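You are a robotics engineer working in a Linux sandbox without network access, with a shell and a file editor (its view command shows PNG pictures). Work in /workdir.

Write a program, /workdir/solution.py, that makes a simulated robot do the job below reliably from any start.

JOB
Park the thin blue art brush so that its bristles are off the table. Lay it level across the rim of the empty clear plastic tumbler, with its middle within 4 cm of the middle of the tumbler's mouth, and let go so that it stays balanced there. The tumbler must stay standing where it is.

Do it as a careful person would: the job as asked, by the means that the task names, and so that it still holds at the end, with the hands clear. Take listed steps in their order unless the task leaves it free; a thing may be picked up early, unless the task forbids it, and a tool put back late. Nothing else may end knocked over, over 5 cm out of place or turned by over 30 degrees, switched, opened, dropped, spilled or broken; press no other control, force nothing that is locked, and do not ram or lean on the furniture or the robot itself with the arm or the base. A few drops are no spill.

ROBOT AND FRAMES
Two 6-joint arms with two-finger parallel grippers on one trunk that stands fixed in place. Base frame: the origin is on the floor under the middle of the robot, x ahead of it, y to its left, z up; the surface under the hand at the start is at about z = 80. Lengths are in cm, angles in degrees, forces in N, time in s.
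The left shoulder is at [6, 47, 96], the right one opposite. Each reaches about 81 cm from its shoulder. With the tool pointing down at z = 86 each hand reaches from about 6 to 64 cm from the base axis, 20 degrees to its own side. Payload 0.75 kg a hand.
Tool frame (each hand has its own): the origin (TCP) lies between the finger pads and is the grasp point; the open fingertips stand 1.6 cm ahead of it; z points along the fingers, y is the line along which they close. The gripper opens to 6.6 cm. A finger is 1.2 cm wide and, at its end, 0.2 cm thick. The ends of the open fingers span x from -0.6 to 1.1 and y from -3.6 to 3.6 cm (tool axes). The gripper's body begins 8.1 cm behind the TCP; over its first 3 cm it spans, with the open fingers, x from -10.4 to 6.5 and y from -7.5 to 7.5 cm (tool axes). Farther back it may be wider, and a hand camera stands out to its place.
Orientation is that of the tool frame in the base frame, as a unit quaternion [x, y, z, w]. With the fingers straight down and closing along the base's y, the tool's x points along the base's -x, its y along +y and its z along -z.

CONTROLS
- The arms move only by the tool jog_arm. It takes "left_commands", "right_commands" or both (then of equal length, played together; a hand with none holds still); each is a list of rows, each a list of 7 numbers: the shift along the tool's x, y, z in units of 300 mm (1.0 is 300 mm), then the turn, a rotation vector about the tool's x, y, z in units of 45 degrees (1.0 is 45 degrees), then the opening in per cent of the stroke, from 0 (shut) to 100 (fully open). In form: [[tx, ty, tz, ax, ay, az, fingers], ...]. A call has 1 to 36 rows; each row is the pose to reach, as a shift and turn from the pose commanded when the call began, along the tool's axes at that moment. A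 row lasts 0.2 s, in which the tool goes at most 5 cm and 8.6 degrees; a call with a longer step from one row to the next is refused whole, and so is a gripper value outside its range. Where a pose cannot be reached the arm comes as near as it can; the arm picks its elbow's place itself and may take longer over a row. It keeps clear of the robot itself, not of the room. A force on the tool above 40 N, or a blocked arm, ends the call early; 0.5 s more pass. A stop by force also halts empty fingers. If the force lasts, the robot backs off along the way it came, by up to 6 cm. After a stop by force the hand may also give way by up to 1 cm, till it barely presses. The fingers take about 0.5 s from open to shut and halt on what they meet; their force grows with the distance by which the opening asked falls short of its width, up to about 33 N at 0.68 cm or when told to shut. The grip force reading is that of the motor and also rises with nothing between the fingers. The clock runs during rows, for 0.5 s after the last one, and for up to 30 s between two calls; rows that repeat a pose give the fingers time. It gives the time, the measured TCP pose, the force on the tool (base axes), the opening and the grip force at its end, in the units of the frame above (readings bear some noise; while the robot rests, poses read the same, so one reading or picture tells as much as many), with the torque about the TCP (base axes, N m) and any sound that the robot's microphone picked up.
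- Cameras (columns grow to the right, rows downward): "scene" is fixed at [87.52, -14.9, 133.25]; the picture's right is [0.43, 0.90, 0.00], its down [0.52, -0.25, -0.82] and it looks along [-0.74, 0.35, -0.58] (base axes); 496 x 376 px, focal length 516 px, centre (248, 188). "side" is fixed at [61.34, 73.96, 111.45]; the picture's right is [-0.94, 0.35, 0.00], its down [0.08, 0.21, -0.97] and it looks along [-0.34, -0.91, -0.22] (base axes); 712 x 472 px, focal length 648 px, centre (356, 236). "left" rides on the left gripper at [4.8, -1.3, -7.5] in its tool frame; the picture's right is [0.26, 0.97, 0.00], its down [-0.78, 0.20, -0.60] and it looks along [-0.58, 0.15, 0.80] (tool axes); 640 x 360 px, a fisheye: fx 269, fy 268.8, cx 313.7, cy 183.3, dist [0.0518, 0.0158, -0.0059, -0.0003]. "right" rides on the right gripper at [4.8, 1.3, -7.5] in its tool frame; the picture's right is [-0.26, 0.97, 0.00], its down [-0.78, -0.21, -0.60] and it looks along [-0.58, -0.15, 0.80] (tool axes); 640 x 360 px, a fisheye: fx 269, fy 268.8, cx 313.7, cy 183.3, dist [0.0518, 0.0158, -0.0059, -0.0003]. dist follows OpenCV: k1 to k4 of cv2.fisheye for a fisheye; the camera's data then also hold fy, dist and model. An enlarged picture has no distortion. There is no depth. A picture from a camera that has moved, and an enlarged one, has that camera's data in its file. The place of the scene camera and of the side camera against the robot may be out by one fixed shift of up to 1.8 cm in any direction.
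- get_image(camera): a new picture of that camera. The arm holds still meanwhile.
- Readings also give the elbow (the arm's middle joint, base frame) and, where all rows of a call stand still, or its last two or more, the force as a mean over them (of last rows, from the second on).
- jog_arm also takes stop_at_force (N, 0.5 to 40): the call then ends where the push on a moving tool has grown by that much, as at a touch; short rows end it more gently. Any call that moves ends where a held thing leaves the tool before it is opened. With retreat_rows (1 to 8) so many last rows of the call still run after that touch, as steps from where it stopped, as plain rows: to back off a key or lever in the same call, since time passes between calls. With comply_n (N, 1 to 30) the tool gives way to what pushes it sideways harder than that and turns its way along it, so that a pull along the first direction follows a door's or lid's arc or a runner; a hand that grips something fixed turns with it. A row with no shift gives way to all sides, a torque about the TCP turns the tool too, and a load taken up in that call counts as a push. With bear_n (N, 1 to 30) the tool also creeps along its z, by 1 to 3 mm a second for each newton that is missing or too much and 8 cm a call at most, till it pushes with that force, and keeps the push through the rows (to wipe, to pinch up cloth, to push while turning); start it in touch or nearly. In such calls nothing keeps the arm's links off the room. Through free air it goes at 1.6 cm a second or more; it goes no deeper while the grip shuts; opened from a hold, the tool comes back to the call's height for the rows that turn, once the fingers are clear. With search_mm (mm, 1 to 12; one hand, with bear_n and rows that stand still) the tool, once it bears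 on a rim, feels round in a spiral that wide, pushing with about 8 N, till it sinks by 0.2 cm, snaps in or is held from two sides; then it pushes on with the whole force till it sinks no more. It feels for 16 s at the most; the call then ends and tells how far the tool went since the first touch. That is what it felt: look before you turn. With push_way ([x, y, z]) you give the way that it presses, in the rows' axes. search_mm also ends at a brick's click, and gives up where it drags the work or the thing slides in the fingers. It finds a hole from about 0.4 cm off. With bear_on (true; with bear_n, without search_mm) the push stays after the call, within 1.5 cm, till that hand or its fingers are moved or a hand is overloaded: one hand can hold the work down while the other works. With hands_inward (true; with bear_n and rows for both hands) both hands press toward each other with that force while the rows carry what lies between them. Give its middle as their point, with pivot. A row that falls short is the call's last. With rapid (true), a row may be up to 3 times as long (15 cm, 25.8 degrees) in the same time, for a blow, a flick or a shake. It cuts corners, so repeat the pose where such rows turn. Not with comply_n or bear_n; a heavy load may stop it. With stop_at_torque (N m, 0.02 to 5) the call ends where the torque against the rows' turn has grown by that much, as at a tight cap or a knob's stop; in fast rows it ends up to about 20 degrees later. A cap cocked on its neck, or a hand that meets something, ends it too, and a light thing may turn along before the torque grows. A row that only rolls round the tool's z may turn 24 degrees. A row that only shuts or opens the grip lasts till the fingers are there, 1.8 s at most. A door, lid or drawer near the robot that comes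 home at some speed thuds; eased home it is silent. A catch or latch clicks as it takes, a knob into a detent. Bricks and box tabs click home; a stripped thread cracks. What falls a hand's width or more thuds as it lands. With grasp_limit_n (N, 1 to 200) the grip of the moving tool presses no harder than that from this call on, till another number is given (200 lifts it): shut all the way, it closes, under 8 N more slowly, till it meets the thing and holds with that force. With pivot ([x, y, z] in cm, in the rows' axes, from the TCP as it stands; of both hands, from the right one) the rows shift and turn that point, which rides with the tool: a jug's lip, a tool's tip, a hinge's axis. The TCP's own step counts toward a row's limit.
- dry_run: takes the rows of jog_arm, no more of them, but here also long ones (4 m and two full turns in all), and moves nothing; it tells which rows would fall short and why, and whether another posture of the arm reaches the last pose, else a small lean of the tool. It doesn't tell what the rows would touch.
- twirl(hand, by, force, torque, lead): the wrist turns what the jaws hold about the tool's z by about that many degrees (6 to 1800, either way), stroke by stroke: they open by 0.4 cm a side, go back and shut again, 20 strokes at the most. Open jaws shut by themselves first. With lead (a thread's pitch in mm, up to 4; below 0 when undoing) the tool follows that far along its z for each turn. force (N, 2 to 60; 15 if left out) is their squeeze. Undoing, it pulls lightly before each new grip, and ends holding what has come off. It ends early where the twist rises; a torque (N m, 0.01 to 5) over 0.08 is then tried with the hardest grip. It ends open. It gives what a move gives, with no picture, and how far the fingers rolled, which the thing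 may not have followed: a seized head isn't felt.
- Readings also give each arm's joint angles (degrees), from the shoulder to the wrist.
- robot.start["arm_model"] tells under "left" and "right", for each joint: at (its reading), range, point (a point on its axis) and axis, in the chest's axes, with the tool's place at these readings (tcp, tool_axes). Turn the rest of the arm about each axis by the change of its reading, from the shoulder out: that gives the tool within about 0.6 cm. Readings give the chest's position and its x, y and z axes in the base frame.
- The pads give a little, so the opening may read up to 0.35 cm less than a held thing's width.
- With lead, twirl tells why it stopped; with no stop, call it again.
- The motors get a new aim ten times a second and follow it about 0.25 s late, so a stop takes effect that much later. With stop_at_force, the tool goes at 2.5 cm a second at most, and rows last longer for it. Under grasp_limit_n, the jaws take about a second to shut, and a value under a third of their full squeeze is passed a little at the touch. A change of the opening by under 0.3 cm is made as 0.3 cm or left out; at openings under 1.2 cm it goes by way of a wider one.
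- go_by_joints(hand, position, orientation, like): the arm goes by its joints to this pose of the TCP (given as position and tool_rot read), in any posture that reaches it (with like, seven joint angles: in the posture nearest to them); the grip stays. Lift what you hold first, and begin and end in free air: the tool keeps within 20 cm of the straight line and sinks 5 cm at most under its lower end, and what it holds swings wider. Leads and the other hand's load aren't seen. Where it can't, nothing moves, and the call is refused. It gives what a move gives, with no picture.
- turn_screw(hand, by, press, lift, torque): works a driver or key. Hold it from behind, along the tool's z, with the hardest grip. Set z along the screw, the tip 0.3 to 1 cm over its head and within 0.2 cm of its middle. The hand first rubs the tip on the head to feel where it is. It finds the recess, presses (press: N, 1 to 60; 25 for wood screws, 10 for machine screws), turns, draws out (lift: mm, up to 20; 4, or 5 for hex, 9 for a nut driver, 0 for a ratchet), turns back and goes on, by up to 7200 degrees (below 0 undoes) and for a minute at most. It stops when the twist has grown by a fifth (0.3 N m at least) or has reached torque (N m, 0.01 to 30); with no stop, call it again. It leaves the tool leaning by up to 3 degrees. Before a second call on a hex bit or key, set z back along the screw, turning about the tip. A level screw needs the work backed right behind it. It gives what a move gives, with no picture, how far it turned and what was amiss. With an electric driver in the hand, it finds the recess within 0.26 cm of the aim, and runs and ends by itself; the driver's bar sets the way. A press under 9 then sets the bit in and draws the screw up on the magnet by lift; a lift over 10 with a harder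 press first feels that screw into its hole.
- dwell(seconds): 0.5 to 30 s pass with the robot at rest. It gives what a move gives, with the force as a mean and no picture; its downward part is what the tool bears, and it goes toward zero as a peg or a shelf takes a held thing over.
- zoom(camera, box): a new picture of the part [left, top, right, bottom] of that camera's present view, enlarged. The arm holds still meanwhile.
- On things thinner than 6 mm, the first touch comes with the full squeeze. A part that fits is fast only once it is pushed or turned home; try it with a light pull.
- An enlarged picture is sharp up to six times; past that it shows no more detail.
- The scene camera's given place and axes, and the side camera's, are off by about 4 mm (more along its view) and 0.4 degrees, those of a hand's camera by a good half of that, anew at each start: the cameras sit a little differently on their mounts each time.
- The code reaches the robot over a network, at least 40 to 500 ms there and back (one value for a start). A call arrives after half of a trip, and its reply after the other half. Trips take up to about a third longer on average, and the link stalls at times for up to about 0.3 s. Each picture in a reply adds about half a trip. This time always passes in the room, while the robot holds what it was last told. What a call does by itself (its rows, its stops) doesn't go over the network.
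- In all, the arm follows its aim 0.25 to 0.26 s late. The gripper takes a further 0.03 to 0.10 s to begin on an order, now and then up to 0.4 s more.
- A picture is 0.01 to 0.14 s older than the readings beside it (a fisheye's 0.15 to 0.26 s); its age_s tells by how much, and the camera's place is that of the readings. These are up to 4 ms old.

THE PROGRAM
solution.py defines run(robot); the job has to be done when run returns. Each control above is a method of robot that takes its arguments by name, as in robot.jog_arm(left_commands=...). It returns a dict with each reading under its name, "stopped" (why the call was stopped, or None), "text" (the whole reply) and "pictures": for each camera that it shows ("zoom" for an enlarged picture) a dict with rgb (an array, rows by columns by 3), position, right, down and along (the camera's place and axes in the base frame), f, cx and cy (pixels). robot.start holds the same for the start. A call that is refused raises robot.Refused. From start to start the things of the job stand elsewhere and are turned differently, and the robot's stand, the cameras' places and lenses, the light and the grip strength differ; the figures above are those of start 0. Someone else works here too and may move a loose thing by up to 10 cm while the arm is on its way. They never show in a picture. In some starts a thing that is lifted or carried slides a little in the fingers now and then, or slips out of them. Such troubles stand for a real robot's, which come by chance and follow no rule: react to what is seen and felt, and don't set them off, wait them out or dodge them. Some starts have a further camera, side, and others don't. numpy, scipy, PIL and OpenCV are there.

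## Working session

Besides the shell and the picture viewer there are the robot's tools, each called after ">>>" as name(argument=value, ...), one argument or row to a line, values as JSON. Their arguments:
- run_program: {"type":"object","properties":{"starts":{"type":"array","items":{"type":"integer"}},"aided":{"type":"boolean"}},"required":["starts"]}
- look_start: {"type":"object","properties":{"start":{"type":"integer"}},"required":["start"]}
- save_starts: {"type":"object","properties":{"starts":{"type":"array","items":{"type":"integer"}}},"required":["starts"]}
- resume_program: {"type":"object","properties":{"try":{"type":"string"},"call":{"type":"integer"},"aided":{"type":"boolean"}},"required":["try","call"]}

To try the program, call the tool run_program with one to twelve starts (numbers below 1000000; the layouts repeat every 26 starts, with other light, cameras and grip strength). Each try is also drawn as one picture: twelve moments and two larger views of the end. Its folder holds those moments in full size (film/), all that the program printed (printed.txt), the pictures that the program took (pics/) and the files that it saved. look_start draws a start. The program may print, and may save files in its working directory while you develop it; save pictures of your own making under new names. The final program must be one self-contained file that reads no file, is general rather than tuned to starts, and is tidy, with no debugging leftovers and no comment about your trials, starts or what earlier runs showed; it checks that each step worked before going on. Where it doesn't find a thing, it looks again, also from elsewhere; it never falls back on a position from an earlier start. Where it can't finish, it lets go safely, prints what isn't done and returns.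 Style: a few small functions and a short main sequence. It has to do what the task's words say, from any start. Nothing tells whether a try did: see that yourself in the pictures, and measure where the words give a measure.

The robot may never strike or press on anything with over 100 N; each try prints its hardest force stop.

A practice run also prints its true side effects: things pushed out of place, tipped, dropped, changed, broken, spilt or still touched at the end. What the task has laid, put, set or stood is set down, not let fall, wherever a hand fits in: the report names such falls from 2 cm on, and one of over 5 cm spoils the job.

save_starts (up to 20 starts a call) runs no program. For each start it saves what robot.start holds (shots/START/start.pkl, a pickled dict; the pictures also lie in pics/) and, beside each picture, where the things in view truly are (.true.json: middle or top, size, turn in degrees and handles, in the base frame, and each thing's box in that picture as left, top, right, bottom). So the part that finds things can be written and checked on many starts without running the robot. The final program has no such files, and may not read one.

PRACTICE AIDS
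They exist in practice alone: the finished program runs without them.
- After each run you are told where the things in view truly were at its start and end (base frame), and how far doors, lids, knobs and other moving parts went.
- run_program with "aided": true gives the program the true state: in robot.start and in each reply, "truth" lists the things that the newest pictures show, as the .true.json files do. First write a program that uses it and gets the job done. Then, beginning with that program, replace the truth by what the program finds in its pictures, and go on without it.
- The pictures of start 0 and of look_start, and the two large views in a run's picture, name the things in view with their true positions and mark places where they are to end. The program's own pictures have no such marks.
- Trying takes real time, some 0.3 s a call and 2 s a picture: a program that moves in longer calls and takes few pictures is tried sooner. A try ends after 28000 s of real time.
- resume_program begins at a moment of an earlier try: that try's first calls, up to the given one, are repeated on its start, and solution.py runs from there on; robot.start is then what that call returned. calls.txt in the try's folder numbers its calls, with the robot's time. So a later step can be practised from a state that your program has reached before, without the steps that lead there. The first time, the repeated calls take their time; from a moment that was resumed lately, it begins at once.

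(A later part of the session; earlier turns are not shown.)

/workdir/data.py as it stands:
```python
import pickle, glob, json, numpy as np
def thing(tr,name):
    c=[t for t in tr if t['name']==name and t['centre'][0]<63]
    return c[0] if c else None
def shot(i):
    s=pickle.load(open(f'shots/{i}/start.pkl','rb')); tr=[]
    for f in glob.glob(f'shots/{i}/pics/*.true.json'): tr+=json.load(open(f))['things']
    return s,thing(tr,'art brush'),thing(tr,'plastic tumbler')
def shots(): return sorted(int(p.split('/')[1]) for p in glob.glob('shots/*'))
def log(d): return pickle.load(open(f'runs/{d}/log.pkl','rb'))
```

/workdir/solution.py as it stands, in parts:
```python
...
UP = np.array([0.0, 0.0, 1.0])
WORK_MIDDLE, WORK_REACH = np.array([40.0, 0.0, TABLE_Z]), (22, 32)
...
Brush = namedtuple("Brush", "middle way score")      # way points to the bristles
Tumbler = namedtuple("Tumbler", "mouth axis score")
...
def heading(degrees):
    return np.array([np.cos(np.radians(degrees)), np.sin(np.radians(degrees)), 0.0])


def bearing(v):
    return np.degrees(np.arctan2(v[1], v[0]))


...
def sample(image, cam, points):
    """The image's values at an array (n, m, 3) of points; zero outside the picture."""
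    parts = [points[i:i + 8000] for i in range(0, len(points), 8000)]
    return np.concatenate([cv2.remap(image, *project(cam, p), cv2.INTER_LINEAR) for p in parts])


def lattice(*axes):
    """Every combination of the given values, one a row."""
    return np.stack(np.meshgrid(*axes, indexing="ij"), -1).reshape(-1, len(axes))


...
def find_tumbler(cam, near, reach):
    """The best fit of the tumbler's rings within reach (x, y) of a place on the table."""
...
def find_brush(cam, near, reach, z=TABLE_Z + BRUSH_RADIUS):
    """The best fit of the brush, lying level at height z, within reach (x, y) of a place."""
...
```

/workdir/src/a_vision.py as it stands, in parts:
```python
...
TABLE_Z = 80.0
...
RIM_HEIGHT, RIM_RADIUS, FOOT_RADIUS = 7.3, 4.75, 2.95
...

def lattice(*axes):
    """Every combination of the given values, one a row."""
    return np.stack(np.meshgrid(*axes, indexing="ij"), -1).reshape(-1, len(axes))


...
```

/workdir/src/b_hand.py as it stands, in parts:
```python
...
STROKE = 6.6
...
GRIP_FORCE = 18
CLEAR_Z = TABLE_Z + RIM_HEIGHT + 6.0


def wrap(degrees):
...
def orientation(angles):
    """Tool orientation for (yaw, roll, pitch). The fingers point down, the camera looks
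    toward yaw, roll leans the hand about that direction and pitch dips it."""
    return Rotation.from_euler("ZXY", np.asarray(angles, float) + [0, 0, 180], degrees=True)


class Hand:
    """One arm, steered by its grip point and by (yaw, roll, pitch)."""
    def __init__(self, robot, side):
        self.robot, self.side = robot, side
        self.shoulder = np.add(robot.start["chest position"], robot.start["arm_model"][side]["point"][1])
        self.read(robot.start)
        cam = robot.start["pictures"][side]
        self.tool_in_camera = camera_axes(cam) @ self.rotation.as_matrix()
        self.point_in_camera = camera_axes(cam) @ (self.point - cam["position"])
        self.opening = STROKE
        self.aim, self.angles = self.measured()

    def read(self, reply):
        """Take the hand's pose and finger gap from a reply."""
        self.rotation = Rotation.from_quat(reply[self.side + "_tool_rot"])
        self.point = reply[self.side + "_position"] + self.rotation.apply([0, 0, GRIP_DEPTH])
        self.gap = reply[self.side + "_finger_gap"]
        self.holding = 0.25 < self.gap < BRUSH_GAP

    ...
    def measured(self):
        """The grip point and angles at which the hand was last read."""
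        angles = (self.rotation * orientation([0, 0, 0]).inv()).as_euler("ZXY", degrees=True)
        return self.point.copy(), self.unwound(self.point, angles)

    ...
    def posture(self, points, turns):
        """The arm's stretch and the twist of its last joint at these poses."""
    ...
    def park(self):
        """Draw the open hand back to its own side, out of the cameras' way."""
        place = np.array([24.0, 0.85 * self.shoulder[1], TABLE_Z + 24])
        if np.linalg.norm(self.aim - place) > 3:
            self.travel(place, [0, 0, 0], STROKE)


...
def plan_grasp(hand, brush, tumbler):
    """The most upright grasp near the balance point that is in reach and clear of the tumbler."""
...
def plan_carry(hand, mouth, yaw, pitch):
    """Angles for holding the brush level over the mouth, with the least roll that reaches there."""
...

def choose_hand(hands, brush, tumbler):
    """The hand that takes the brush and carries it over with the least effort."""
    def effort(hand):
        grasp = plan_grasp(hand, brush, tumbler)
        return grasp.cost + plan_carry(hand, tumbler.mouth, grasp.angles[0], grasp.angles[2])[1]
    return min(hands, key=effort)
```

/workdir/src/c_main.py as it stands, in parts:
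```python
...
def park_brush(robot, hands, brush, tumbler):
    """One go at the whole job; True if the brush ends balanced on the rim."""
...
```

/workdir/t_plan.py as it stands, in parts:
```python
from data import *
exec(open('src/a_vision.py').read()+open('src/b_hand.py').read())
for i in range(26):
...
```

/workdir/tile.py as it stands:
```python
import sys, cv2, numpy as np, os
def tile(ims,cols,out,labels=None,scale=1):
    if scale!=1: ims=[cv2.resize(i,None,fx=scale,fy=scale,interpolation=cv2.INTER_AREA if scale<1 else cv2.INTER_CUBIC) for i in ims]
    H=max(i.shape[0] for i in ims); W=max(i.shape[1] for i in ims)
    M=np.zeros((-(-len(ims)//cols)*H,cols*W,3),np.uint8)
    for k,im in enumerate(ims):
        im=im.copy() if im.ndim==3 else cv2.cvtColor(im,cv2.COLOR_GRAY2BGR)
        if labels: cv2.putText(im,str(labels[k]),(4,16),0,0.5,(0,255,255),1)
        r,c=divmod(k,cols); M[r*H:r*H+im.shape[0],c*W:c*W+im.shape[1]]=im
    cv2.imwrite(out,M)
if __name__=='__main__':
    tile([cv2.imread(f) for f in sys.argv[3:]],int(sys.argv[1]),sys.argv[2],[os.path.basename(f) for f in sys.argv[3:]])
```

```bash
cd /workdir && cat > t_expo2.py <<'E'
from data import *
import solution as S, cv2
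rows=[]
for i in shots():
    s,B,T=shot(i)
    for n,c in s['pictures'].items():
        im=c['rgb']
        # table brightness: median of samples on the table near the work area
        P=S.lattice(np.arange(32,52,1.),np.arange(-20,20,1.),[80.]).reshape(20,40,3)
        v=S.sample(np.dstack([im.astype(np.float32),np.ones(im.shape[:2],np.float32)]),c,P).reshape(-1,4)
        v=v[v[:,3]>0.99]
        g=v[:,2]
        rows.append((i,n,np.percentile(g,70) if len(g) else -1,(im.max(2)>250).mean(),im.mean()))
for cam in ('left','right','scene','side'):
    r=sorted([x for x in rows if x[1]==cam],key=lambda x:x[2])
    print(cam,len(r),'pct',np.percentile([x[2] for x in r],[5,25,50,75,95]).round())
    print('  dark',[(x[0],int(x[2]),round(x[3],2),int(x[4])) for x in r[:5]])
    print('  bright',[(x[0],int(x[2]),round(x[3],2),int(x[4])) for x in r[-7:]])
E
python3 t_expo2.py | sed 's/np.float64//g'
```

```text
left 120 pct [110. 128. 140. 149. 175.]
  dark [(132, 94, (0.01), 93), (9, 102, (0.0), 86), (192, 103, (0.01), 93), (39, 105, (0.0), 97), (146, 107, (0.03), 98)]
  bright [(28, 174, (0.12), 124), (154, 174, (0.13), 130), (169, 176, (0.15), 136), (147, 181, (0.15), 133), (189, 183, (0.17), 139), (144, 188, (0.15), 142), (404, 254, (0.56), 194)]
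right 120 pct [113. 124. 135. 147. 173.]
  dark [(14, 78, (0.0), 66), (23, 104, (0.0), 89), (173, 108, (0.0), 98), (167, 109, (0.0), 84), (10, 109, (0.01), 98)]
  bright [(199, 172, (0.12), 124), (148, 174, (0.15), 129), (165, 184, (0.14), 135), (147, 184, (0.18), 138), (126, 188, (0.2), 144), (136, 189, (0.2), 150), (171, 226, (0.2), 146)]
scene 120 pct [ 92. 108. 121. 132. 158.]
  dark [(192, 83, (0.0), 83), (166, 87, (0.0), 80), (17, 88, (0.0), 82), (24, 88, (0.0), 90), (127, 90, (0.0), 81)]
  bright [(20, 157, (0.09), 111), (144, 158, (0.09), 115), (129, 158, (0.06), 120), (167, 159, (0.0), 113), (138, 162, (0.03), 122), (161, 162, (0.0), 103), (151, 167, (0.03), 123)]
side 120 pct [ 83.  98. 119. 137. 166.]
  dark [(22, 72, (0.0), 72), (181, 72, (0.0), 83), (176, 74, (0.0), 73), (131, 77, (0.0), 71), (163, 80, (0.0), 88)]
  bright [(161, 165, (0.08), 130), (185, 166, (0.11), 117), (137, 170, (0.04), 95), (9, 179, (0.05), 102), (19, 183, (0.07), 103), (138, 198, (0.08), 125), (167, 205, (0.15), 126)]
```

```bash
cd /workdir && md5sum solution.py && python3 - <<'E'
import cv2
from data import *
from tile import tile
ims=[];lab=[]
for i,n in ((171,'right'),(171,'left'),(136,'right'),(144,'left'),(14,'right'),(126,'right')):
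    s,B,T=shot(i); ims.append(cv2.cvtColor(s['pictures'][n]['rgb'],cv2.COLOR_RGB2BGR)); lab.append(f'{i} {n}')
    print(i,B and B['centre'],B and B['yaw'],T and T['centre'])
tile(ims,2,'v1.png',lab)
E
cat t_fixed.py
```

```text
1f2a500aef5b61b234959bbc6010a00a  solution.py
171 [33.5, -7.2, 80.5] -98.0 [46.7, 5.2, 83.6]
171 [33.5, -7.2, 80.5] -98.0 [46.7, 5.2, 83.6]
136 [34.5, 5.7, 80.5] 55.0 [52.4, 5.8, 83.6]
144 [32.2, 10.2, 80.5] -144.0 [38.8, -4.3, 83.6]
14 [32.2, 10.2, 80.5] -144.0 [38.8, -4.3, 83.6]
126 [36.7, 10.2, 80.5] 116.0 [49.3, -2.1, 83.6]
import sys,time; sys.path.insert(0,'src')
from a_vision import *; from data import *
from multiprocessing import Pool
cv2.setNumThreads(1)
def one(i):
    s,b,c=shot(i); o=f'{i:3d}'
    for cam in ('scene','side'):
        p=s['pictures'][cam]; t=time.time()
        T=find_tumbler(p,WORK_MIDDLE,(20,32)); t1=time.time(); B=find_brush(p,WORK_MIDDLE,36); t2=time.time()
        eb=np.linalg.norm(B.middle[:2]-b['centre'][:2]); ey=(bearing(B.way)-b['yaw']+180)%360-180
        o+=f" |{cam} T {np.linalg.norm(T.mouth[:2]-c['centre'][:2]):4.1f} {T.score:.2f} B {eb:4.1f} {ey:4.0f} {B.score:4.1f}"
    return o+f' {t1-t:.1f} {t2-t1:.1f}'
with Pool(2) as P:
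    for o in P.map(one,[i for i in shots() if int(sys.argv[1])<=i<int(sys.argv[2])]): print(o)
```

View /workdir/v1.png

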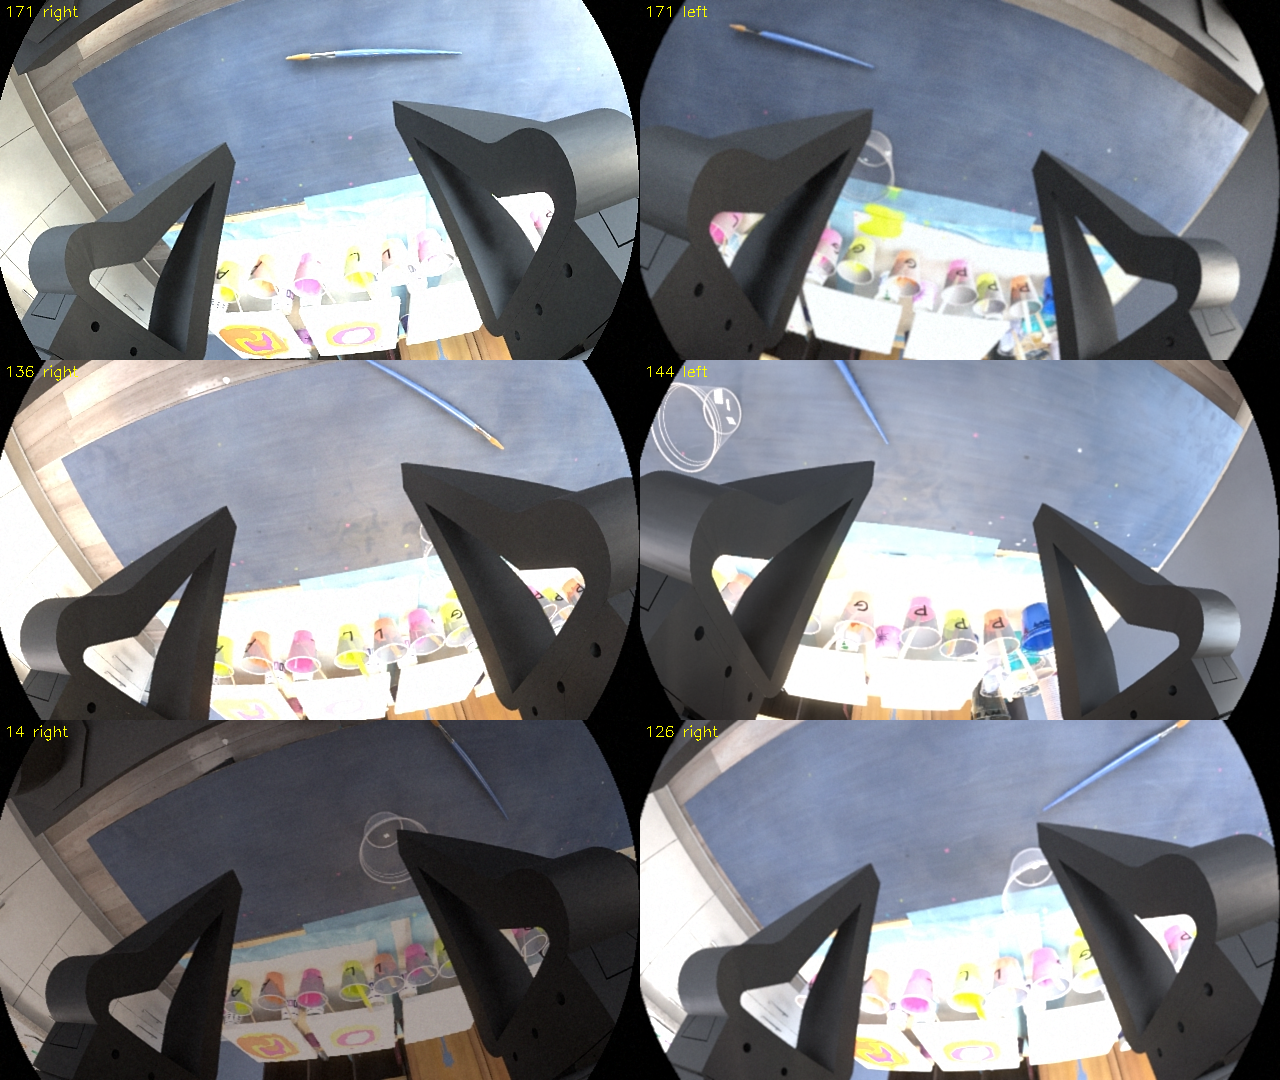

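```bash
cd /workdir && cat > t_fixed2.py <<'E'
import sys,time
from solution import *; from data import *
from multiprocessing import Pool
cv2.setNumThreads(1)
def one(i):
    s,b,c=shot(i); o=f'{i:3d}'; bad=False
    for cam in ('scene','side'):
        p=s['pictures'][cam]
        T=find_tumbler(p,WORK_MIDDLE,WORK_REACH); B=find_brush(p,WORK_MIDDLE,WORK_REACH)
        eb=np.linalg.norm(B.middle[:2]-b['centre'][:2]); ey=(bearing(B.way)-b['yaw']+180)%360-180
        et=np.linalg.norm(T.mouth[:2]-c['centre'][:2])
        o+=f" |{cam} T {et:4.1f} {T.score:.2f} B {eb:4.1f} {ey:4.0f} {B.score:4.1f}"
        bad|= et>4 or eb>4.5 or abs(ey)>10 or T.score<.55 or B.score<5
    return bad,o
with Pool(2) as P:
    R=P.map(one,[i for i in shots() if int(sys.argv[1])<=i<int(sys.argv[2])])
print(len(R))
for bad,o in R:
    if bad: print(o)
E
OMP_NUM_THREADS=1 timeout 560 python3 t_fixed2.py 100 500
```

```text
80
127 |scene T  0.4 0.88 B  0.7   -0  9.2 |side T  0.6 0.99 B  1.3    1  3.9
128 |scene T  0.5 0.99 B  0.2    0  6.8 |side T  1.1 0.53 B  0.6   -4  8.1
129 |scene T  0.7 0.83 B  1.2    0 10.4 |side T  1.6 0.86 B  2.5    2  3.9
131 |scene T  1.1 0.84 B  1.3    1 10.3 |side T  1.4 0.43 B  2.6    0  7.5
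132 |scene T  1.1 0.88 B  0.9    0  6.2 |side T  1.2 0.62 B  1.1   -3  3.5
134 |scene T  1.2 0.91 B  1.2    0  6.8 |side T  0.8 0.80 B 31.7  -34  3.3
137 |scene T  0.7 0.93 B  0.9    1 10.2 |side T  0.5 0.17 B 34.9 -167  2.7
138 |scene T  1.3 0.97 B  1.7    1  8.7 |side T  1.0 0.53 B  1.2   -0  2.4
140 |scene T  1.7 0.83 B  1.8   -0  8.9 |side T  0.9 0.64 B  1.0    2  1.3
145 |scene T  0.7 0.91 B  1.4    0  9.2 |side T  1.5 0.73 B  2.1   -1  4.9
146 |scene T  0.9 0.89 B  1.1    0  4.0 |side T  0.9 0.86 B  1.0    0  3.7
148 |scene T  1.4 0.86 B  1.6    1  8.0 |side T  0.3 0.51 B  0.7    1  5.8
150 |scene T  0.7 0.90 B  0.8    0  2.2 |side T  1.6 0.26 B  2.4    0  3.1
155 |scene T  0.2 0.97 B  0.6    0  4.3 |side T  0.7 0.79 B  1.0   -2  7.3
156 |scene T  0.9 0.91 B  0.9   -1  2.9 |side T  2.9 0.67 B  3.4    2  9.8
158 |scene T  0.7 0.89 B  0.6    0 10.5 |side T  0.8 0.73 B  1.6    3  3.6
159 |scene T  0.4 0.87 B  0.8   -1 11.6 |side T  0.9 0.99 B  1.2    0  4.6
160 |scene T  0.8 0.93 B  0.8    0  6.7 |side T  1.1 0.52 B  1.1   -2 10.5
161 |scene T  1.1 0.95 B  1.0   -2  8.3 |side T  1.6 0.54 B  1.7    2 11.3
164 |scene T  0.8 0.87 B  1.1    1  4.5 |side T  0.8 0.99 B  1.6    1  8.1
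166 |scene T  1.8 0.61 B  1.9   -2  7.4 |side T  0.5 0.66 B  0.7    2  4.8
167 |scene T  0.7 0.89 B  0.6    0  4.0 |side T  0.6 0.81 B  1.0    0  5.8
169 |scene T  0.9 0.92 B  1.0    0  6.8 |side T  0.5 0.96 B  1.0    0  1.0
174 |scene T  1.2 0.91 B  1.5    1  1.3 |side T  1.4 0.94 B 24.0   28  4.4
175 |scene T  1.3 0.94 B  1.8    0  5.8 |side T  0.9 0.66 B 21.2  149  4.0
176 |scene T  0.7 0.96 B  0.4    0  3.9 |side T  1.4 0.79 B  1.7   -2  9.8
180 |scene T  0.7 0.95 B  0.8   -2 11.0 |side T  1.3 0.73 B  2.3    2  3.9
183 |scene T  0.5 0.93 B  0.9   -2  9.8 |side T  0.4 0.48 B  0.9    0  8.9
184 |scene T  1.0 0.83 B  1.1    0  3.7 |side T  1.3 0.92 B  1.7   -2  6.6
185 |scene T  0.6 0.93 B  0.7    0  2.4 |side T  0.4 0.81 B  1.1    0  5.2
186 |scene T  0.9 0.82 B  1.1   -1 10.4 |side T  0.5 0.46 B  0.8   -2 10.0
190 |scene T  0.7 0.97 B  1.3    1  8.7 |side T  1.0 0.98 B  1.1    1  1.8
191 |scene T  1.2 0.89 B  1.2    0 10.5 |side T  0.8 0.53 B  1.1   -1  8.9
193 |scene T  0.2 0.97 B  1.1    2  7.9 |side T  0.9 0.58 B  1.5    0  4.2
194 |scene T  1.1 0.97 B  1.2   -1  6.8 |side T  1.1 0.53 B  1.7    0  7.1
196 |scene T  0.9 0.98 B  2.0   -2  6.3 |side T  1.0 0.53 B  1.7    0  7.3
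197 |scene T  1.0 0.99 B  1.6   -1  6.1 |side T  0.5 0.54 B  1.1    0 10.8
198 |scene T  2.0 0.89 B  2.7    0  7.4 |side T  0.8 0.92 B  1.4    2  4.3
199 |scene T  1.1 0.80 B  1.7    0  4.7 |side T  1.4 0.73 B  1.9    0  7.3
```

```bash
cd /workdir && cat > t_both.py <<'E'
from solution import *; from data import *
class R: pass
seen={}
for i in shots():
    if i%26 in seen: continue
    s,b,c=shot(i); r=R(); r.start=s
    B=Brush(np.r_[b['centre'][:2],80.45],heading(b['yaw']),9); T=Tumbler(np.r_[c['centre'][:2],87.3],UP,1)
    o=f"{i%26:2d} B{b['centre'][:2]} {b['yaw']:5.0f} T{c['centre'][:2]}".ljust(44)
    for side in ('left','right'):
        h=Hand(r,side); g=plan_grasp(h,B,T); a,cc=plan_carry(h,T.mouth,g.angles[0],g.angles[2])
        sg=h.posture(g.point,orientation(g.angles))[0][0]; sc=h.posture(np.r_[T.mouth[:2],CLEAR_Z],orientation(a))[0][0]
        o+=f" |{side[0]} g{g.cost:6.1f} st{sg:5.1f} c{cc:6.1f} st{sc:5.1f} roll{a[1]:4.0f}"
    seen[i%26]=o
for k in sorted(seen): print(seen[k])
E
python3 t_both.py; grep -n "note(" src/c_main.py src/b_hand.py
```

```text
 0 B[33.4, 9.7]   -92 T[52.5, 13.8]          |l g   0.5 st 47.0 c   0.5 st 57.5 roll   8 |r g   1.9 st 57.0 c 106.4 st 62.2 roll  45
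 1 B[39.6, -12.9]  -153 T[47.5, 0.6]         |l g  16.7 st 58.2 c   2.7 st 57.3 roll  21 |r g   1.3 st 47.7 c   3.9 st 57.0 roll -24
 2 B[34.5, 19.0]    90 T[44.9, 9.3]          |l g   0.7 st 40.0 c   0.0 st 57.2 roll   0 |r g  20.6 st 57.4 c   4.8 st 57.5 roll -28
 3 B[34.8, -8.7]    82 T[47.3, -7.7]         |l g   1.8 st 57.0 c   7.2 st 57.5 roll -34 |r g   0.5 st 48.7 c   0.5 st 57.5 roll  -8
 4 B[31.1, 2.7]   148 T[46.9, 4.1]           |l g   1.3 st 50.8 c   1.5 st 57.2 roll  14 |r g   0.9 st 56.0 c   5.4 st 57.1 roll -30
 5 B[25.2, 3.2]   -96 T[37.3, 2.9]           |l g   0.5 st 48.6 c   0.0 st 57.2 roll   0 |r g   0.7 st 53.6 c   1.2 st 57.5 roll  12
 6 B[34.5, 5.7]    55 T[52.4, 5.8]           |l g   0.5 st 50.3 c   2.6 st 57.1 roll -21 |r g   0.7 st 57.0 c  10.9 st 57.4 roll -42
 7 B[32.3, 9.5]  -112 T[45.5, 11.5]          |l g   0.6 st 46.4 c   0.0 st 56.2 roll   0 |r g   2.8 st 56.9 c  10.8 st 57.4 roll  42
 8 B[42.4, 0.5]   119 T[54.0, 5.0]           |l g   1.0 st 57.0 c   3.8 st 57.5 roll -24 |r g   1.6 st 57.2 c  11.2 st 57.4 roll -44
 9 B[43.4, -14.3]  -176 T[53.6, -1.8]        |l g  22.6 st 57.6 c   5.4 st 57.5 roll  27 |r g   1.2 st 49.6 c   5.6 st 57.3 roll -30
10 B[35.3, -13.3]    56 T[49.0, -5.0]        |l g   6.3 st 57.5 c   4.9 st 57.5 roll -28 |r g   0.2 st 45.5 c   1.8 st 57.5 roll -15
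11 B[34.7, -2.3]   105 T[46.6, -1.7]         |l g   0.8 st 56.9 c   3.8 st 57.4 roll -24 |r g   0.7 st 53.7 c   2.0 st 57.4 roll -18
12 B[33.3, 10.3]    79 T[44.7, 10.5]         |l g   0.7 st 45.7 c   0.0 st 56.3 roll   0 |r g   2.3 st 57.1 c   7.8 st 57.3 roll -36
13 B[33.1, 2.4]   121 T[47.3, 7.7]           |l g   2.3 st 50.3 c   0.3 st 57.5 roll  -6 |r g   0.8 st 56.9 c   8.4 st 57.5 roll -38
14 B[32.2, 10.2]  -144 T[38.8, -4.3]         |l g   0.9 st 45.5 c   1.9 st 57.1 roll  18 |r g   2.6 st 57.1 c   0.0 st 51.7 roll   0
15 B[33.5, -7.2]   -98 T[46.7, 5.2]          |l g   1.3 st 57.4 c   0.2 st 57.4 roll   4 |r g   0.6 st 48.3 c   6.2 st 57.4 roll  32
16 B[36.5, 1.9]    90 T[44.3, -6.5]          |l g   0.7 st 52.8 c   5.6 st 57.4 roll -30 |r g   0.8 st 57.4 c   0.2 st 57.5 roll  -4
17 B[42.4, 5.5]   174 T[45.6, -10.7]         |l g   1.3 st 55.1 c  10.7 st 57.4 roll  42 |r g   3.8 st 57.4 c   0.2 st 56.2 roll   0
18 B[37.4, -1.3]    74 T[49.0, -3.2]         |l g   0.6 st 56.4 c   5.9 st 57.5 roll -32 |r g   0.4 st 56.2 c   2.5 st 57.4 roll -20
19 B[44.4, -12.9]    19 T[44.3, 7.6]         |l g  34.4 st 59.5 c   0.2 st 57.4 roll   0 |r g   0.2 st 52.1 c   6.8 st 57.2 roll  33
20 B[36.5, -2.6]   105 T[46.0, -3.0]         |l g   2.8 st 53.5 c   3.6 st 57.4 roll -24 |r g   2.6 st 54.3 c   1.3 st 57.5 roll -14
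21 B[33.8, 0.8]   -67 T[45.2, 12.8]          |l g   0.3 st 54.7 c   0.0 st 55.2 roll   0 |r g   0.4 st 55.3 c  20.2 st 57.8 roll  45
22 B[36.7, 10.2]   116 T[49.3, -2.1]         |l g   0.8 st 47.8 c   5.7 st 57.5 roll -30 |r g   4.8 st 57.3 c   1.5 st 57.4 roll -15
23 B[32.3, 8.8]   122 T[47.6, -0.4]          |l g   1.1 st 46.3 c   3.5 st 57.5 roll -22 |r g   2.2 st 57.1 c   2.3 st 57.4 roll -20
24 B[30.5, 7.0]    76 T[44.5, 15.9]          |l g   0.7 st 46.9 c   0.0 st 52.8 roll   0 |r g   0.9 st 56.4 c  58.2 st 59.8 roll -45
25 B[36.0, -9.7]   102 T[49.5, 0.5]          |l g   2.5 st 56.9 c   1.3 st 57.3 roll -15 |r g   0.6 st 48.5 c   4.5 st 57.5 roll -27
src/c_main.py:44:        note("survey", brush, tumbler)
src/c_main.py:65:    note("rests", tumbler, brush, brush.middle - tumbler.mouth)
src/c_main.py:104:        note("high", brush, tumbler)
src/c_main.py:117:    note("low", seen)
src/c_main.py:124:    note("down", seen, step_onto(seen, hand.point))
src/c_main.py:130:    note("grasp", grasp)
src/c_main.py:143:    note("closed", hold, seen, score)
src/c_main.py:173:    note("lay", tumbler, height - RESTING_HEIGHT, off - height * tumbler.axis, np.degrees(way @ tumbler.axis), seen, score)
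src/c_main.py:206:        note("carry", angles, hold)
src/c_main.py:230:    note("opened", len(hand.look()))
```

```bash
cd /workdir && python3 - <<'E'
def anysub(old,new):
    hits=[p for p in ('src/a_vision.py','src/b_hand.py','src/c_main.py') if old in open(p).read()]
    assert len(hits)==1,(old,hits)
    s=open(hits[0]).read(); assert s.count(old)==1
    open(hits[0],'w').write(s.replace(old,new))
anysub('''def lattice(*axes):
''','''def washed_out(cam):
    """Whether much of the picture is too bright to show colours or the clear tumbler."""
    return np.mean(cam["rgb"].max(2) > 250) > 0.35


def lattice(*axes):
''')
anysub('''        self.opening = STROKE
        self.aim, self.angles = self.measured()
''','''        self.opening = STROKE
        self.aim, self.angles = self.measured()
        self.doubt = MOST_DOUBT if washed_out(cam) else 0
''')
anysub('''CLEAR_Z = TABLE_Z + RIM_HEIGHT + 6.0
''','''CLEAR_Z = TABLE_Z + RIM_HEIGHT + 6.0
DOUBT, MOST_DOUBT = 4, 28   # what counts against a hand for each failed go, and at the most
''')
anysub('''    """The hand that takes the brush and carries it over with the least effort."""
    def effort(hand):
        grasp = plan_grasp(hand, brush, tumbler)
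        return grasp.cost + plan_carry(hand, tumbler.mouth, grasp.angles[0], grasp.angles[2])[1]
''','''    """The hand that takes the brush and carries it over with the least effort and doubt."""
    def effort(hand):
        grasp = plan_grasp(hand, brush, tumbler)
        _, carry_cost = plan_carry(hand, tumbler.mouth, grasp.angles[0], grasp.angles[2])
        return grasp.cost + carry_cost + min(hand.doubt - min(h.doubt for h in hands), MOST_DOUBT)
''')
E
sed -n '/^# -* the job/,$p' src/c_main.py
```

```text
# ---------------------------------------------------------------- the job

def park_brush(robot, hands, brush, tumbler):
    """One go at the whole job; True if the brush ends balanced on the rim."""
    hand = choose_hand(hands, brush, tumbler)
    hands[hand is hands[0]].park()
    brush, tumbler = hover_over_brush(robot, hand, brush, tumbler)
    grasp = plan_grasp(hand, brush, tumbler) if brush else None
    hold = pick_up(hand, brush, grasp, tumbler) if grasp and grasp.room > 0 else None
    if not hold:
        hand.park()
        return False
    tumbler, resting = lay_down(robot, hand, hold, tumbler)
    if hand.holding and not resting:
        put_back(hand, grasp)
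    let_go(hand)
    return stays_on_rim(robot, hand, tumbler)


def run(robot):
    hands = [Hand(robot, "left"), Hand(robot, "right")]
    for viewpoint in 3 * VIEWPOINTS:
        brush, tumbler = survey(robot, hands, viewpoint)
        if brush and tumbler and park_brush(robot, hands, brush, tumbler):
            print("Done: the brush lies across the tumbler's rim.")
            return
    if brush and tumbler:
        print("Not done: the brush could not be laid across the tumbler's rim.")
    else:
        print("Not done: the %s was not found." % ("tumbler" if brush else "brush"))
```

```bash
cd /workdir && python3 - <<'E'
def anysub(old,new):
    hits=[p for p in ('src/a_vision.py','src/b_hand.py','src/c_main.py') if old in open(p).read()]
    assert len(hits)==1,(old,hits)
    s=open(hits[0]).read(); assert s.count(old)==1
    open(hits[0],'w').write(s.replace(old,new))
anysub('''def choose_hand(hands, brush, tumbler):
    """The hand that takes the brush and carries it over with the least effort and doubt."""
''','''def rank_hands(hands, brush, tumbler):
    """The hands, with the one first that does the job with the least effort and doubt."""
''')
anysub('    return min(hands, key=effort)\n','    return sorted(hands, key=effort)\n')
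anysub('''def park_brush(robot, hands, brush, tumbler):
    """One go at the whole job; True if the brush ends balanced on the rim."""
    hand = choose_hand(hands, brush, tumbler)
    hands[hand is hands[0]].park()
''','''def park_brush(robot, hand, brush, tumbler):
    """One go at the whole job; True if the brush ends balanced on the rim."""
''')
anysub('''        if brush and tumbler and park_brush(robot, hands, brush, tumbler):
            print("Done: the brush lies across the tumbler's rim.")
            return
''','''        if brush and tumbler:
            hand, idle = rank_hands(hands, brush, tumbler)
            idle.park()
            if park_brush(robot, hand, brush, tumbler):
                print("Done: the brush lies across the tumbler's rim.")
                return
            hand.doubt += DOUBT
''')
E
./build.sh && python3 -c "import ast;ast.parse(open('solution.py').read())" && grep -n "choose_hand" src/*.py
```

```text
src/x_tight.py:9:        hand = choose_hand(hands, brush, tumbler); hands[hand is hands[0]].park()
```

>>> run_program(
  starts=[404,171,136,144,126,189,147,174,150,146,132,192],
  aided=true,
)

```text
start 404: the program ran to its end; ended at 76 s after 39 calls; force stops 0; side effects: none; picture: runs/023_start404/film.png
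truly, at the start (base frame, cm): art brush middle [32.2, 10.2, 80.5], turned -144.0 degrees; plastic tumbler middle [38.8, -4.3, 83.6], turned 143.0 degrees; orange-tipped cup-l stirring stick middle [66.6, -7.9, 85.4], turned -9.0 degrees; pink-tipped cup-g stirring stick middle [65.8, -1.1, 85.4], turned -12.0 degrees; paint cup middle [68.1, -8.1, 83.7], turned -90.0 degrees; paint cup middle [67.3, -1.4, 83.7], turned -90.0 degrees; paint cup middle [68.2, -15.0, 83.7], turned -90.0 degrees; yellow-tipped cup-l stirring stick middle [69.4, -14.2, 85.4], turned -147.0 degrees; pink-tipped cup-l stirring stick middle [68.2, -22.5, 85.6], turned -93.0 degrees; paint cup middle [67.1, 5.3, 83.7], turned -90.0 degrees; paint cup middle [68.1, -24.2, 83.7], turned -90.0 degrees; orange-tipped cup-g stirring stick middle [68.4, 12.2, 85.6], turned 99.0 degrees; paint cup middle [68.1, 13.9, 83.7], turned -90.0 degrees; pink-tipped cup-p stirring stick middle [69.0, 22.8, 85.6], turned 132.0 degrees; paint cup middle [67.8, 24.0, 83.7], turned -90.0 degrees; orange-tipped cup-a stirring stick middle [67.5, -31.1, 85.6], turned -108.0 degrees
truly, at the end (base frame, cm): art brush middle [39.5, -4.7, 87.7], turned 140.0 degrees; plastic tumbler middle [38.8, -4.3, 83.6], turned 143.0 degrees
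Done: the brush lies across the tumbler's rim.

start 171: the program ran to its end; ended at 79 s after 42 calls; force stops 0; side effects: none; picture: runs/023_start171/film.png
truly, at the start (base frame, cm): art brush middle [33.5, -7.2, 80.5], turned -98.0 degrees; plastic tumbler middle [46.7, 5.2, 83.6], turned -73.0 degrees; orange-tipped cup-l stirring stick middle [66.6, -7.9, 85.4], turned -9.0 degrees; pink-tipped cup-g stirring stick middle [65.8, -1.1, 85.4], turned -12.0 degrees; orange-tipped cup-g stirring stick middle [68.4, 12.3, 85.6], turned 99.0 degrees; pink-tipped cup-l stirring stick middle [68.2, -22.5, 85.6], turned -93.0 degrees; paint cup middle [68.2, -15.0, 83.7], turned -90.0 degrees; yellow-tipped cup-l stirring stick middle [69.4, -14.2, 85.4], turned -147.0 degrees; paint cup middle [68.1, 13.9, 83.7], turned -90.0 degrees; paint cup middle [67.1, 5.3, 83.7], turned -90.0 degrees; paint cup middle [68.1, -8.1, 83.7], turned -90.0 degrees; pink-tipped cup-p stirring stick middle [69.0, 22.8, 85.6], turned 132.0 degrees; paint cup middle [68.1, -24.2, 83.7], turned -90.0 degrees; paint cup middle [67.8, 24.1, 83.7], turned -90.0 degrees; paint cup middle [67.3, -1.4, 83.7], turned -90.0 degrees; orange-tipped cup-a stirring stick middle [67.5, -31.1, 85.6], turned -108.0 degrees
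truly, at the end (base frame, cm): art brush middle [47.4, 6.0, 87.7], turned -90.0 degrees; plastic tumbler middle [46.7, 5.1, 83.6], turned -73.0 degrees
Done: the brush lies across the tumbler's rim.

start 136: the program ran to its end; ended at 71 s after 42 calls; force stops 0; side effects: none; picture: runs/023_start136/film.png
truly, at the start (base frame, cm): art brush middle [34.5, 5.7, 80.5], turned 55.0 degrees; plastic tumbler middle [52.4, 5.8, 83.6], turned 6.0 degrees; orange-tipped cup-g stirring stick middle [73.4, 17.3, 85.6], turned 99.0 degrees; paint cup middle [73.1, 18.9, 83.7], turned -90.0 degrees; paint cup middle [72.1, 10.3, 83.7], turned -90.0 degrees; pink-tipped cup-p stirring stick middle [74.0, 27.8, 85.6], turned 132.0 degrees; paint cup middle [72.8, 29.1, 83.7], turned -90.0 degrees; pink-tipped cup-g stirring stick middle [70.8, 3.9, 85.4], turned -12.0 degrees; orange-tipped cup-l stirring stick middle [71.6, -2.9, 85.4], turned -9.0 degrees; yellow-tipped cup-p stirring stick middle [74.4, 34.9, 85.4], turned 36.0 degrees; paint cup middle [72.3, 3.6, 83.7], turned -90.0 degrees; pink-tipped cup-l stirring stick middle [73.2, -17.5, 85.6], turned -93.0 degrees; paint cup middle [73.2, -10.0, 83.7], turned -90.0 degrees; yellow-tipped cup-l stirring stick middle [74.4, -9.2, 85.4], turned -147.0 degrees; paint cup middle [73.1, -3.1, 83.7], turned -90.0 degrees
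truly, at the end (base frame, cm): art brush middle [52.3, 4.7, 87.7], turned 50.0 degrees; plastic tumbler middle [52.4, 6.0, 83.6], turned 24.0 degrees
Done: the brush lies across the tumbler's rim.

start 144: the program ran to its end; ended at 112 s after 55 calls; force stops 0; side effects: none; picture: runs/023_start144/film.png
truly, at the start (base frame, cm): art brush middle [32.2, 10.2, 80.5], turned -144.0 degrees; plastic tumbler middle [38.8, -4.3, 83.6], turned 143.0 degrees; pink-tipped cup-p stirring stick middle [69.0, 22.8, 85.6], turned 132.0 degrees; paint cup middle [67.8, 24.0, 83.7], turned -90.0 degrees; orange-tipped cup-g stirring stick middle [68.4, 12.2, 85.6], turned 99.0 degrees; paint cup middle [68.1, 13.9, 83.7], turned -90.0 degrees; yellow-tipped cup-p stirring stick middle [69.4, 29.9, 85.4], turned 36.0 degrees; paint cup middle [67.1, 5.3, 83.7], turned -90.0 degrees; paint cup middle [70.6, 30.8, 83.7], turned -90.0 degrees; pink-tipped cup-g stirring stick middle [65.8, -1.1, 85.4], turned -12.0 degrees; paint cup middle [69.7, 38.0, 83.7], turned -90.0 degrees; orange-tipped cup-p stirring stick middle [71.0, 38.7, 85.4], turned -150.0 degrees; paint cup middle [67.3, -1.4, 83.7], turned -90.0 degrees; orange-tipped cup-l stirring stick middle [66.6, -7.9, 85.4], turned -9.0 degrees; plastic tumbler middle [68.1, 46.0, 83.8], turned -90.0 degrees
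truly, at the end (base frame, cm): art brush middle [39.4, -4.1, 87.7], turned -144.0 degrees; plastic tumbler middle [38.8, -4.3, 83.6], turned 143.0 degrees
Done: the brush lies across the tumbler's rim.

start 126: the program ran to its end; ended at 120 s after 54 calls; force stops 0; side effects: none; picture: runs/023_start126/film.png
truly, at the start (base frame, cm): art brush middle [36.7, 10.2, 80.5], turned 116.0 degrees; plastic tumbler middle [49.3, -2.1, 83.6], turned -1.0 degrees; pink-tipped cup-g stirring stick middle [65.8, -1.1, 85.4], turned -12.0 degrees; orange-tipped cup-l stirring stick middle [66.6, -7.9, 85.4], turned -9.0 degrees; paint cup middle [67.3, -1.4, 83.7], turned -90.0 degrees; paint cup middle [68.1, -8.1, 83.7], turned -90.0 degrees; paint cup middle [68.2, -15.0, 83.7], turned -90.0 degrees; yellow-tipped cup-l stirring stick middle [69.4, -14.2, 85.4], turned -147.0 degrees; paint cup middle [67.1, 5.3, 83.7], turned -90.0 degrees; pink-tipped cup-l stirring stick middle [68.2, -22.5, 85.6], turned -93.0 degrees; paint cup middle [68.1, -24.2, 83.7], turned -90.0 degrees; orange-tipped cup-g stirring stick middle [68.4, 12.3, 85.6], turned 99.0 degrees; paint cup middle [68.1, 13.9, 83.7], turned -90.0 degrees
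truly, at the end (base frame, cm): art brush middle [49.8, -2.4, 87.7], turned 132.0 degrees; plastic tumbler middle [49.3, -2.1, 83.6], turned -1.0 degrees
Done: the brush lies across the tumbler's rim.

start 189: the program ran to its end; ended at 104 s after 49 calls; force stops 0; side effects: none; picture: runs/023_start189/film.png
truly, at the start (base frame, cm): art brush middle [32.3, 9.5, 80.5], turned -112.0 degrees; plastic tumbler middle [45.5, 11.5, 83.6], turned -98.0 degrees; orange-tipped cup-l stirring stick middle [66.6, -2.9, 85.4], turned -9.0 degrees; pink-tipped cup-g stirring stick middle [65.8, 3.9, 85.4], turned -12.0 degrees; paint cup middle [68.2, -10.0, 83.7], turned -90.0 degrees; paint cup middle [68.1, -3.1, 83.7], turned -90.0 degrees; yellow-tipped cup-l stirring stick middle [69.4, -9.2, 85.4], turned -147.0 degrees; pink-tipped cup-l stirring stick middle [68.2, -17.5, 85.6], turned -93.0 degrees; paint cup middle [67.3, 3.6, 83.7], turned -90.0 degrees; paint cup middle [68.1, -19.2, 83.7], turned -90.0 degrees; paint cup middle [67.1, 10.3, 83.7], turned -90.0 degrees; orange-tipped cup-a stirring stick middle [67.5, -26.1, 85.6], turned -108.0 degrees; paint cup middle [67.0, -27.7, 83.7], turned -90.0 degrees; pink-tipped cup-p stirring stick middle [69.0, 27.8, 85.6], turned 132.0 degrees; orange-tipped cup-g stirring stick middle [68.4, 17.2, 85.6], turned 99.0 degrees; paint cup middle [67.8, 29.0, 83.7], turned -90.0 degrees
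truly, at the end (base frame, cm): art brush middle [45.5, 11.1, 87.7], turned -114.0 degrees; plastic tumbler middle [45.5, 11.5, 83.6], turned -98.0 degrees
Done: the brush lies across the tumbler's rim.

start 147: the program ran to its end; ended at 74 s after 37 calls; force stops 0; side effects: none; picture: runs/023_start147/film.png
truly, at the start (base frame, cm): art brush middle [42.4, 5.5, 80.5], turned 174.0 degrees; plastic tumbler middle [45.6, -10.7, 83.6], turned -175.0 degrees; orange-tipped cup-g stirring stick middle [68.4, 7.2, 85.6], turned 99.0 degrees; paint cup middle [68.1, 8.9, 83.7], turned -90.0 degrees; paint cup middle [67.1, 0.3, 83.7], turned -90.0 degrees; paint cup middle [67.8, 19.0, 83.7], turned -90.0 degrees; pink-tipped cup-p stirring stick middle [69.0, 17.8, 85.6], turned 132.0 degrees; pink-tipped cup-g stirring stick middle [65.8, -6.1, 85.4], turned -12.0 degrees; orange-tipped cup-l stirring stick middle [66.6, -12.9, 85.4], turned -9.0 degrees; yellow-tipped cup-p stirring stick middle [69.4, 24.9, 85.4], turned 36.0 degrees; paint cup middle [67.3, -6.4, 83.7], turned -90.0 degrees; paint cup middle [68.1, -13.1, 83.7], turned -90.0 degrees; paint cup middle [68.2, -20.0, 83.7], turned -90.0 degrees; yellow-tipped cup-l stirring stick middle [69.4, -19.2, 85.4], turned -147.0 degrees; paint cup middle [70.6, 25.8, 83.7], turned -90.0 degrees; pink-tipped cup-l stirring stick middle [68.2, -27.5, 85.6], turned -93.0 degrees
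truly, at the end (base frame, cm): art brush middle [46.4, -10.9, 87.7], turned 140.0 degrees; plastic tumbler middle [45.5, -10.7, 83.6], turned -175.0 degrees
Done: the brush lies across the tumbler's rim.

start 174: the program ran to its end; ended at 164 s after 73 calls; force stops 0; side effects: none; picture: runs/023_start174/film.png
truly, at the start (base frame, cm): art brush middle [37.4, -1.3, 80.5], turned 74.0 degrees; plastic tumbler middle [49.0, -3.2, 83.6], turned 81.0 degrees
truly, at the end (base frame, cm): art brush middle [49.5, -3.5, 87.7], turned 111.0 degrees; plastic tumbler middle [49.0, -3.2, 83.6], turned 81.0 degrees
Done: the brush lies across the tumbler's rim.

start 150: the program ran to its end; ended at 169 s after 69 calls; force stops 0; side effects: none; picture: runs/023_start150/film.png
truly, at the start (base frame, cm): art brush middle [36.5, -2.6, 80.5], turned 105.0 degrees; plastic tumbler middle [46.0, -3.0, 83.6], turned 85.0 degrees; orange-tipped cup-a stirring stick middle [67.5, -21.1, 85.6], turned -108.0 degrees; pink-tipped cup-g stirring stick middle [65.8, 8.9, 85.4], turned -12.0 degrees; paint cup middle [67.0, -22.7, 83.7], turned -90.0 degrees; yellow-tipped cup-a stirring stick middle [68.5, -29.8, 85.6], turned -114.0 degrees; paint cup middle [67.1, 15.3, 83.7], turned -90.0 degrees; pink-tipped cup-l stirring stick middle [68.2, -12.5, 85.6], turned -93.0 degrees; paint cup middle [67.3, 8.6, 83.7], turned -90.0 degrees; paint cup middle [68.1, -14.2, 83.7], turned -90.0 degrees; orange-tipped cup-l stirring stick middle [66.6, 2.1, 85.4], turned -9.0 degrees; paint cup middle [67.8, -31.3, 83.7], turned -90.0 degrees; orange-tipped cup-g stirring stick middle [68.4, 22.2, 85.6], turned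 99.0 degrees; paint cup middle [68.1, 23.9, 83.7], turned -90.0 degrees; pink-tipped cup-a stirring stick middle [68.6, -37.6, 85.4], turned -168.0 degrees; paint cup middle [67.2, -37.9, 83.7], turned -90.0 degrees
truly, at the end (base frame, cm): art brush middle [47.0, -3.2, 87.7], turned 45.0 degrees; plastic tumbler middle [46.1, -3.0, 83.6], turned 85.0 degrees
Done: the brush lies across the tumbler's rim.

start 146: the program ran to its end; ended at 117 s after 51 calls; force stops 0; side effects: none; picture: runs/023_start146/film.png
truly, at the start (base frame, cm): art brush middle [36.5, 1.9, 80.5], turned 90.0 degrees; plastic tumbler middle [44.3, -6.5, 83.6], turned -11.0 degrees; pink-tipped cup-g stirring stick middle [65.8, -1.1, 85.4], turned -12.0 degrees; orange-tipped cup-g stirring stick middle [68.4, 12.3, 85.6], turned 99.0 degrees; paint cup middle [67.1, 5.3, 83.7], turned -90.0 degrees; paint cup middle [68.1, 13.9, 83.7], turned -90.0 degrees; paint cup middle [67.3, -1.4, 83.7], turned -90.0 degrees; pink-tipped cup-p stirring stick middle [69.0, 22.8, 85.6], turned 132.0 degrees; paint cup middle [67.8, 24.1, 83.7], turned -90.0 degrees; orange-tipped cup-l stirring stick middle [66.6, -7.9, 85.4], turned -9.0 degrees; paint cup middle [68.1, -8.1, 83.7], turned -90.0 degrees; yellow-tipped cup-p stirring stick middle [69.4, 29.9, 85.4], turned 36.0 degrees
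truly, at the end (base frame, cm): art brush middle [44.6, -7.0, 87.6], turned 112.0 degrees; plastic tumbler middle [44.3, -6.5, 83.6], turned -11.0 degrees
Done: the brush lies across the tumbler's rim.

start 132: the program ran to its end; ended at 71 s after 33 calls; force stops 0; side effects: none; picture: runs/023_start132/film.png
truly, at the start (base frame, cm): art brush middle [34.5, 19.0, 80.5], turned 90.0 degrees; plastic tumbler middle [44.9, 9.3, 83.6], turned -147.0 degrees; pink-tipped cup-g stirring stick middle [65.8, 3.9, 85.4], turned -12.0 degrees; orange-tipped cup-l stirring stick middle [66.6, -2.9, 85.4], turned -9.0 degrees; paint cup middle [67.3, 3.6, 83.7], turned -90.0 degrees; paint cup middle [68.1, -3.1, 83.7], turned -90.0 degrees; pink-tipped cup-p stirring stick middle [69.0, 27.8, 85.6], turned 132.0 degrees; paint cup middle [67.1, 10.3, 83.7], turned -90.0 degrees; paint cup middle [68.2, -10.0, 83.7], turned -90.0 degrees; yellow-tipped cup-l stirring stick middle [69.4, -9.2, 85.4], turned -147.0 degrees; paint cup middle [67.8, 29.0, 83.7], turned -90.0 degrees
truly, at the end (base frame, cm): art brush middle [45.6, 9.1, 87.7], turned 90.0 degrees; plastic tumbler middle [44.9, 9.3, 83.6], turned -147.0 degrees
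Done: the brush lies across the tumbler's rim.

start 192: the program ran to its end; ended at 112 s after 50 calls; force stops 0; side effects: none; picture: runs/023_start192/film.png
truly, at the start (base frame, cm): art brush middle [35.3, -13.3, 80.5], turned 56.0 degrees; plastic tumbler middle [49.0, -5.0, 83.6], turned -90.0 degrees; orange-tipped cup-a stirring stick middle [67.5, -36.1, 85.6], turned -108.0 degrees; paint cup middle [67.0, -37.7, 83.7], turned -90.0 degrees; pink-tipped cup-l stirring stick middle [68.2, -27.5, 85.6], turned -93.0 degrees; paint cup middle [68.1, -29.2, 83.7], turned -90.0 degrees; yellow-tipped cup-a stirring stick middle [68.4, -44.8, 85.6], turned -114.0 degrees; paint cup middle [67.8, -46.3, 83.7], turned -90.0 degrees; paint cup middle [68.2, -20.0, 83.7], turned -90.0 degrees; yellow-tipped cup-l stirring stick middle [69.4, -19.2, 85.4], turned -147.0 degrees; pink-tipped cup-a stirring stick middle [68.6, -52.6, 85.4], turned -168.0 degrees; paint cup middle [67.2, -52.9, 83.7], turned -90.0 degrees; orange-tipped cup-l stirring stick middle [66.6, -12.9, 85.4], turned -9.0 degrees; pink-tipped cup-g stirring stick middle [65.8, -6.1, 85.4], turned -12.0 degrees; paint cup middle [67.1, 0.3, 83.7], turned -90.0 degrees; paint cup middle [68.1, -13.1, 83.7], turned -90.0 degrees
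truly, at the end (base frame, cm): art brush middle [49.0, -5.2, 87.7], turned 108.0 degrees; plastic tumbler middle [49.0, -5.0, 83.6], turned -90.0 degrees
Done: the brush lies across the tumbler's rim.
```

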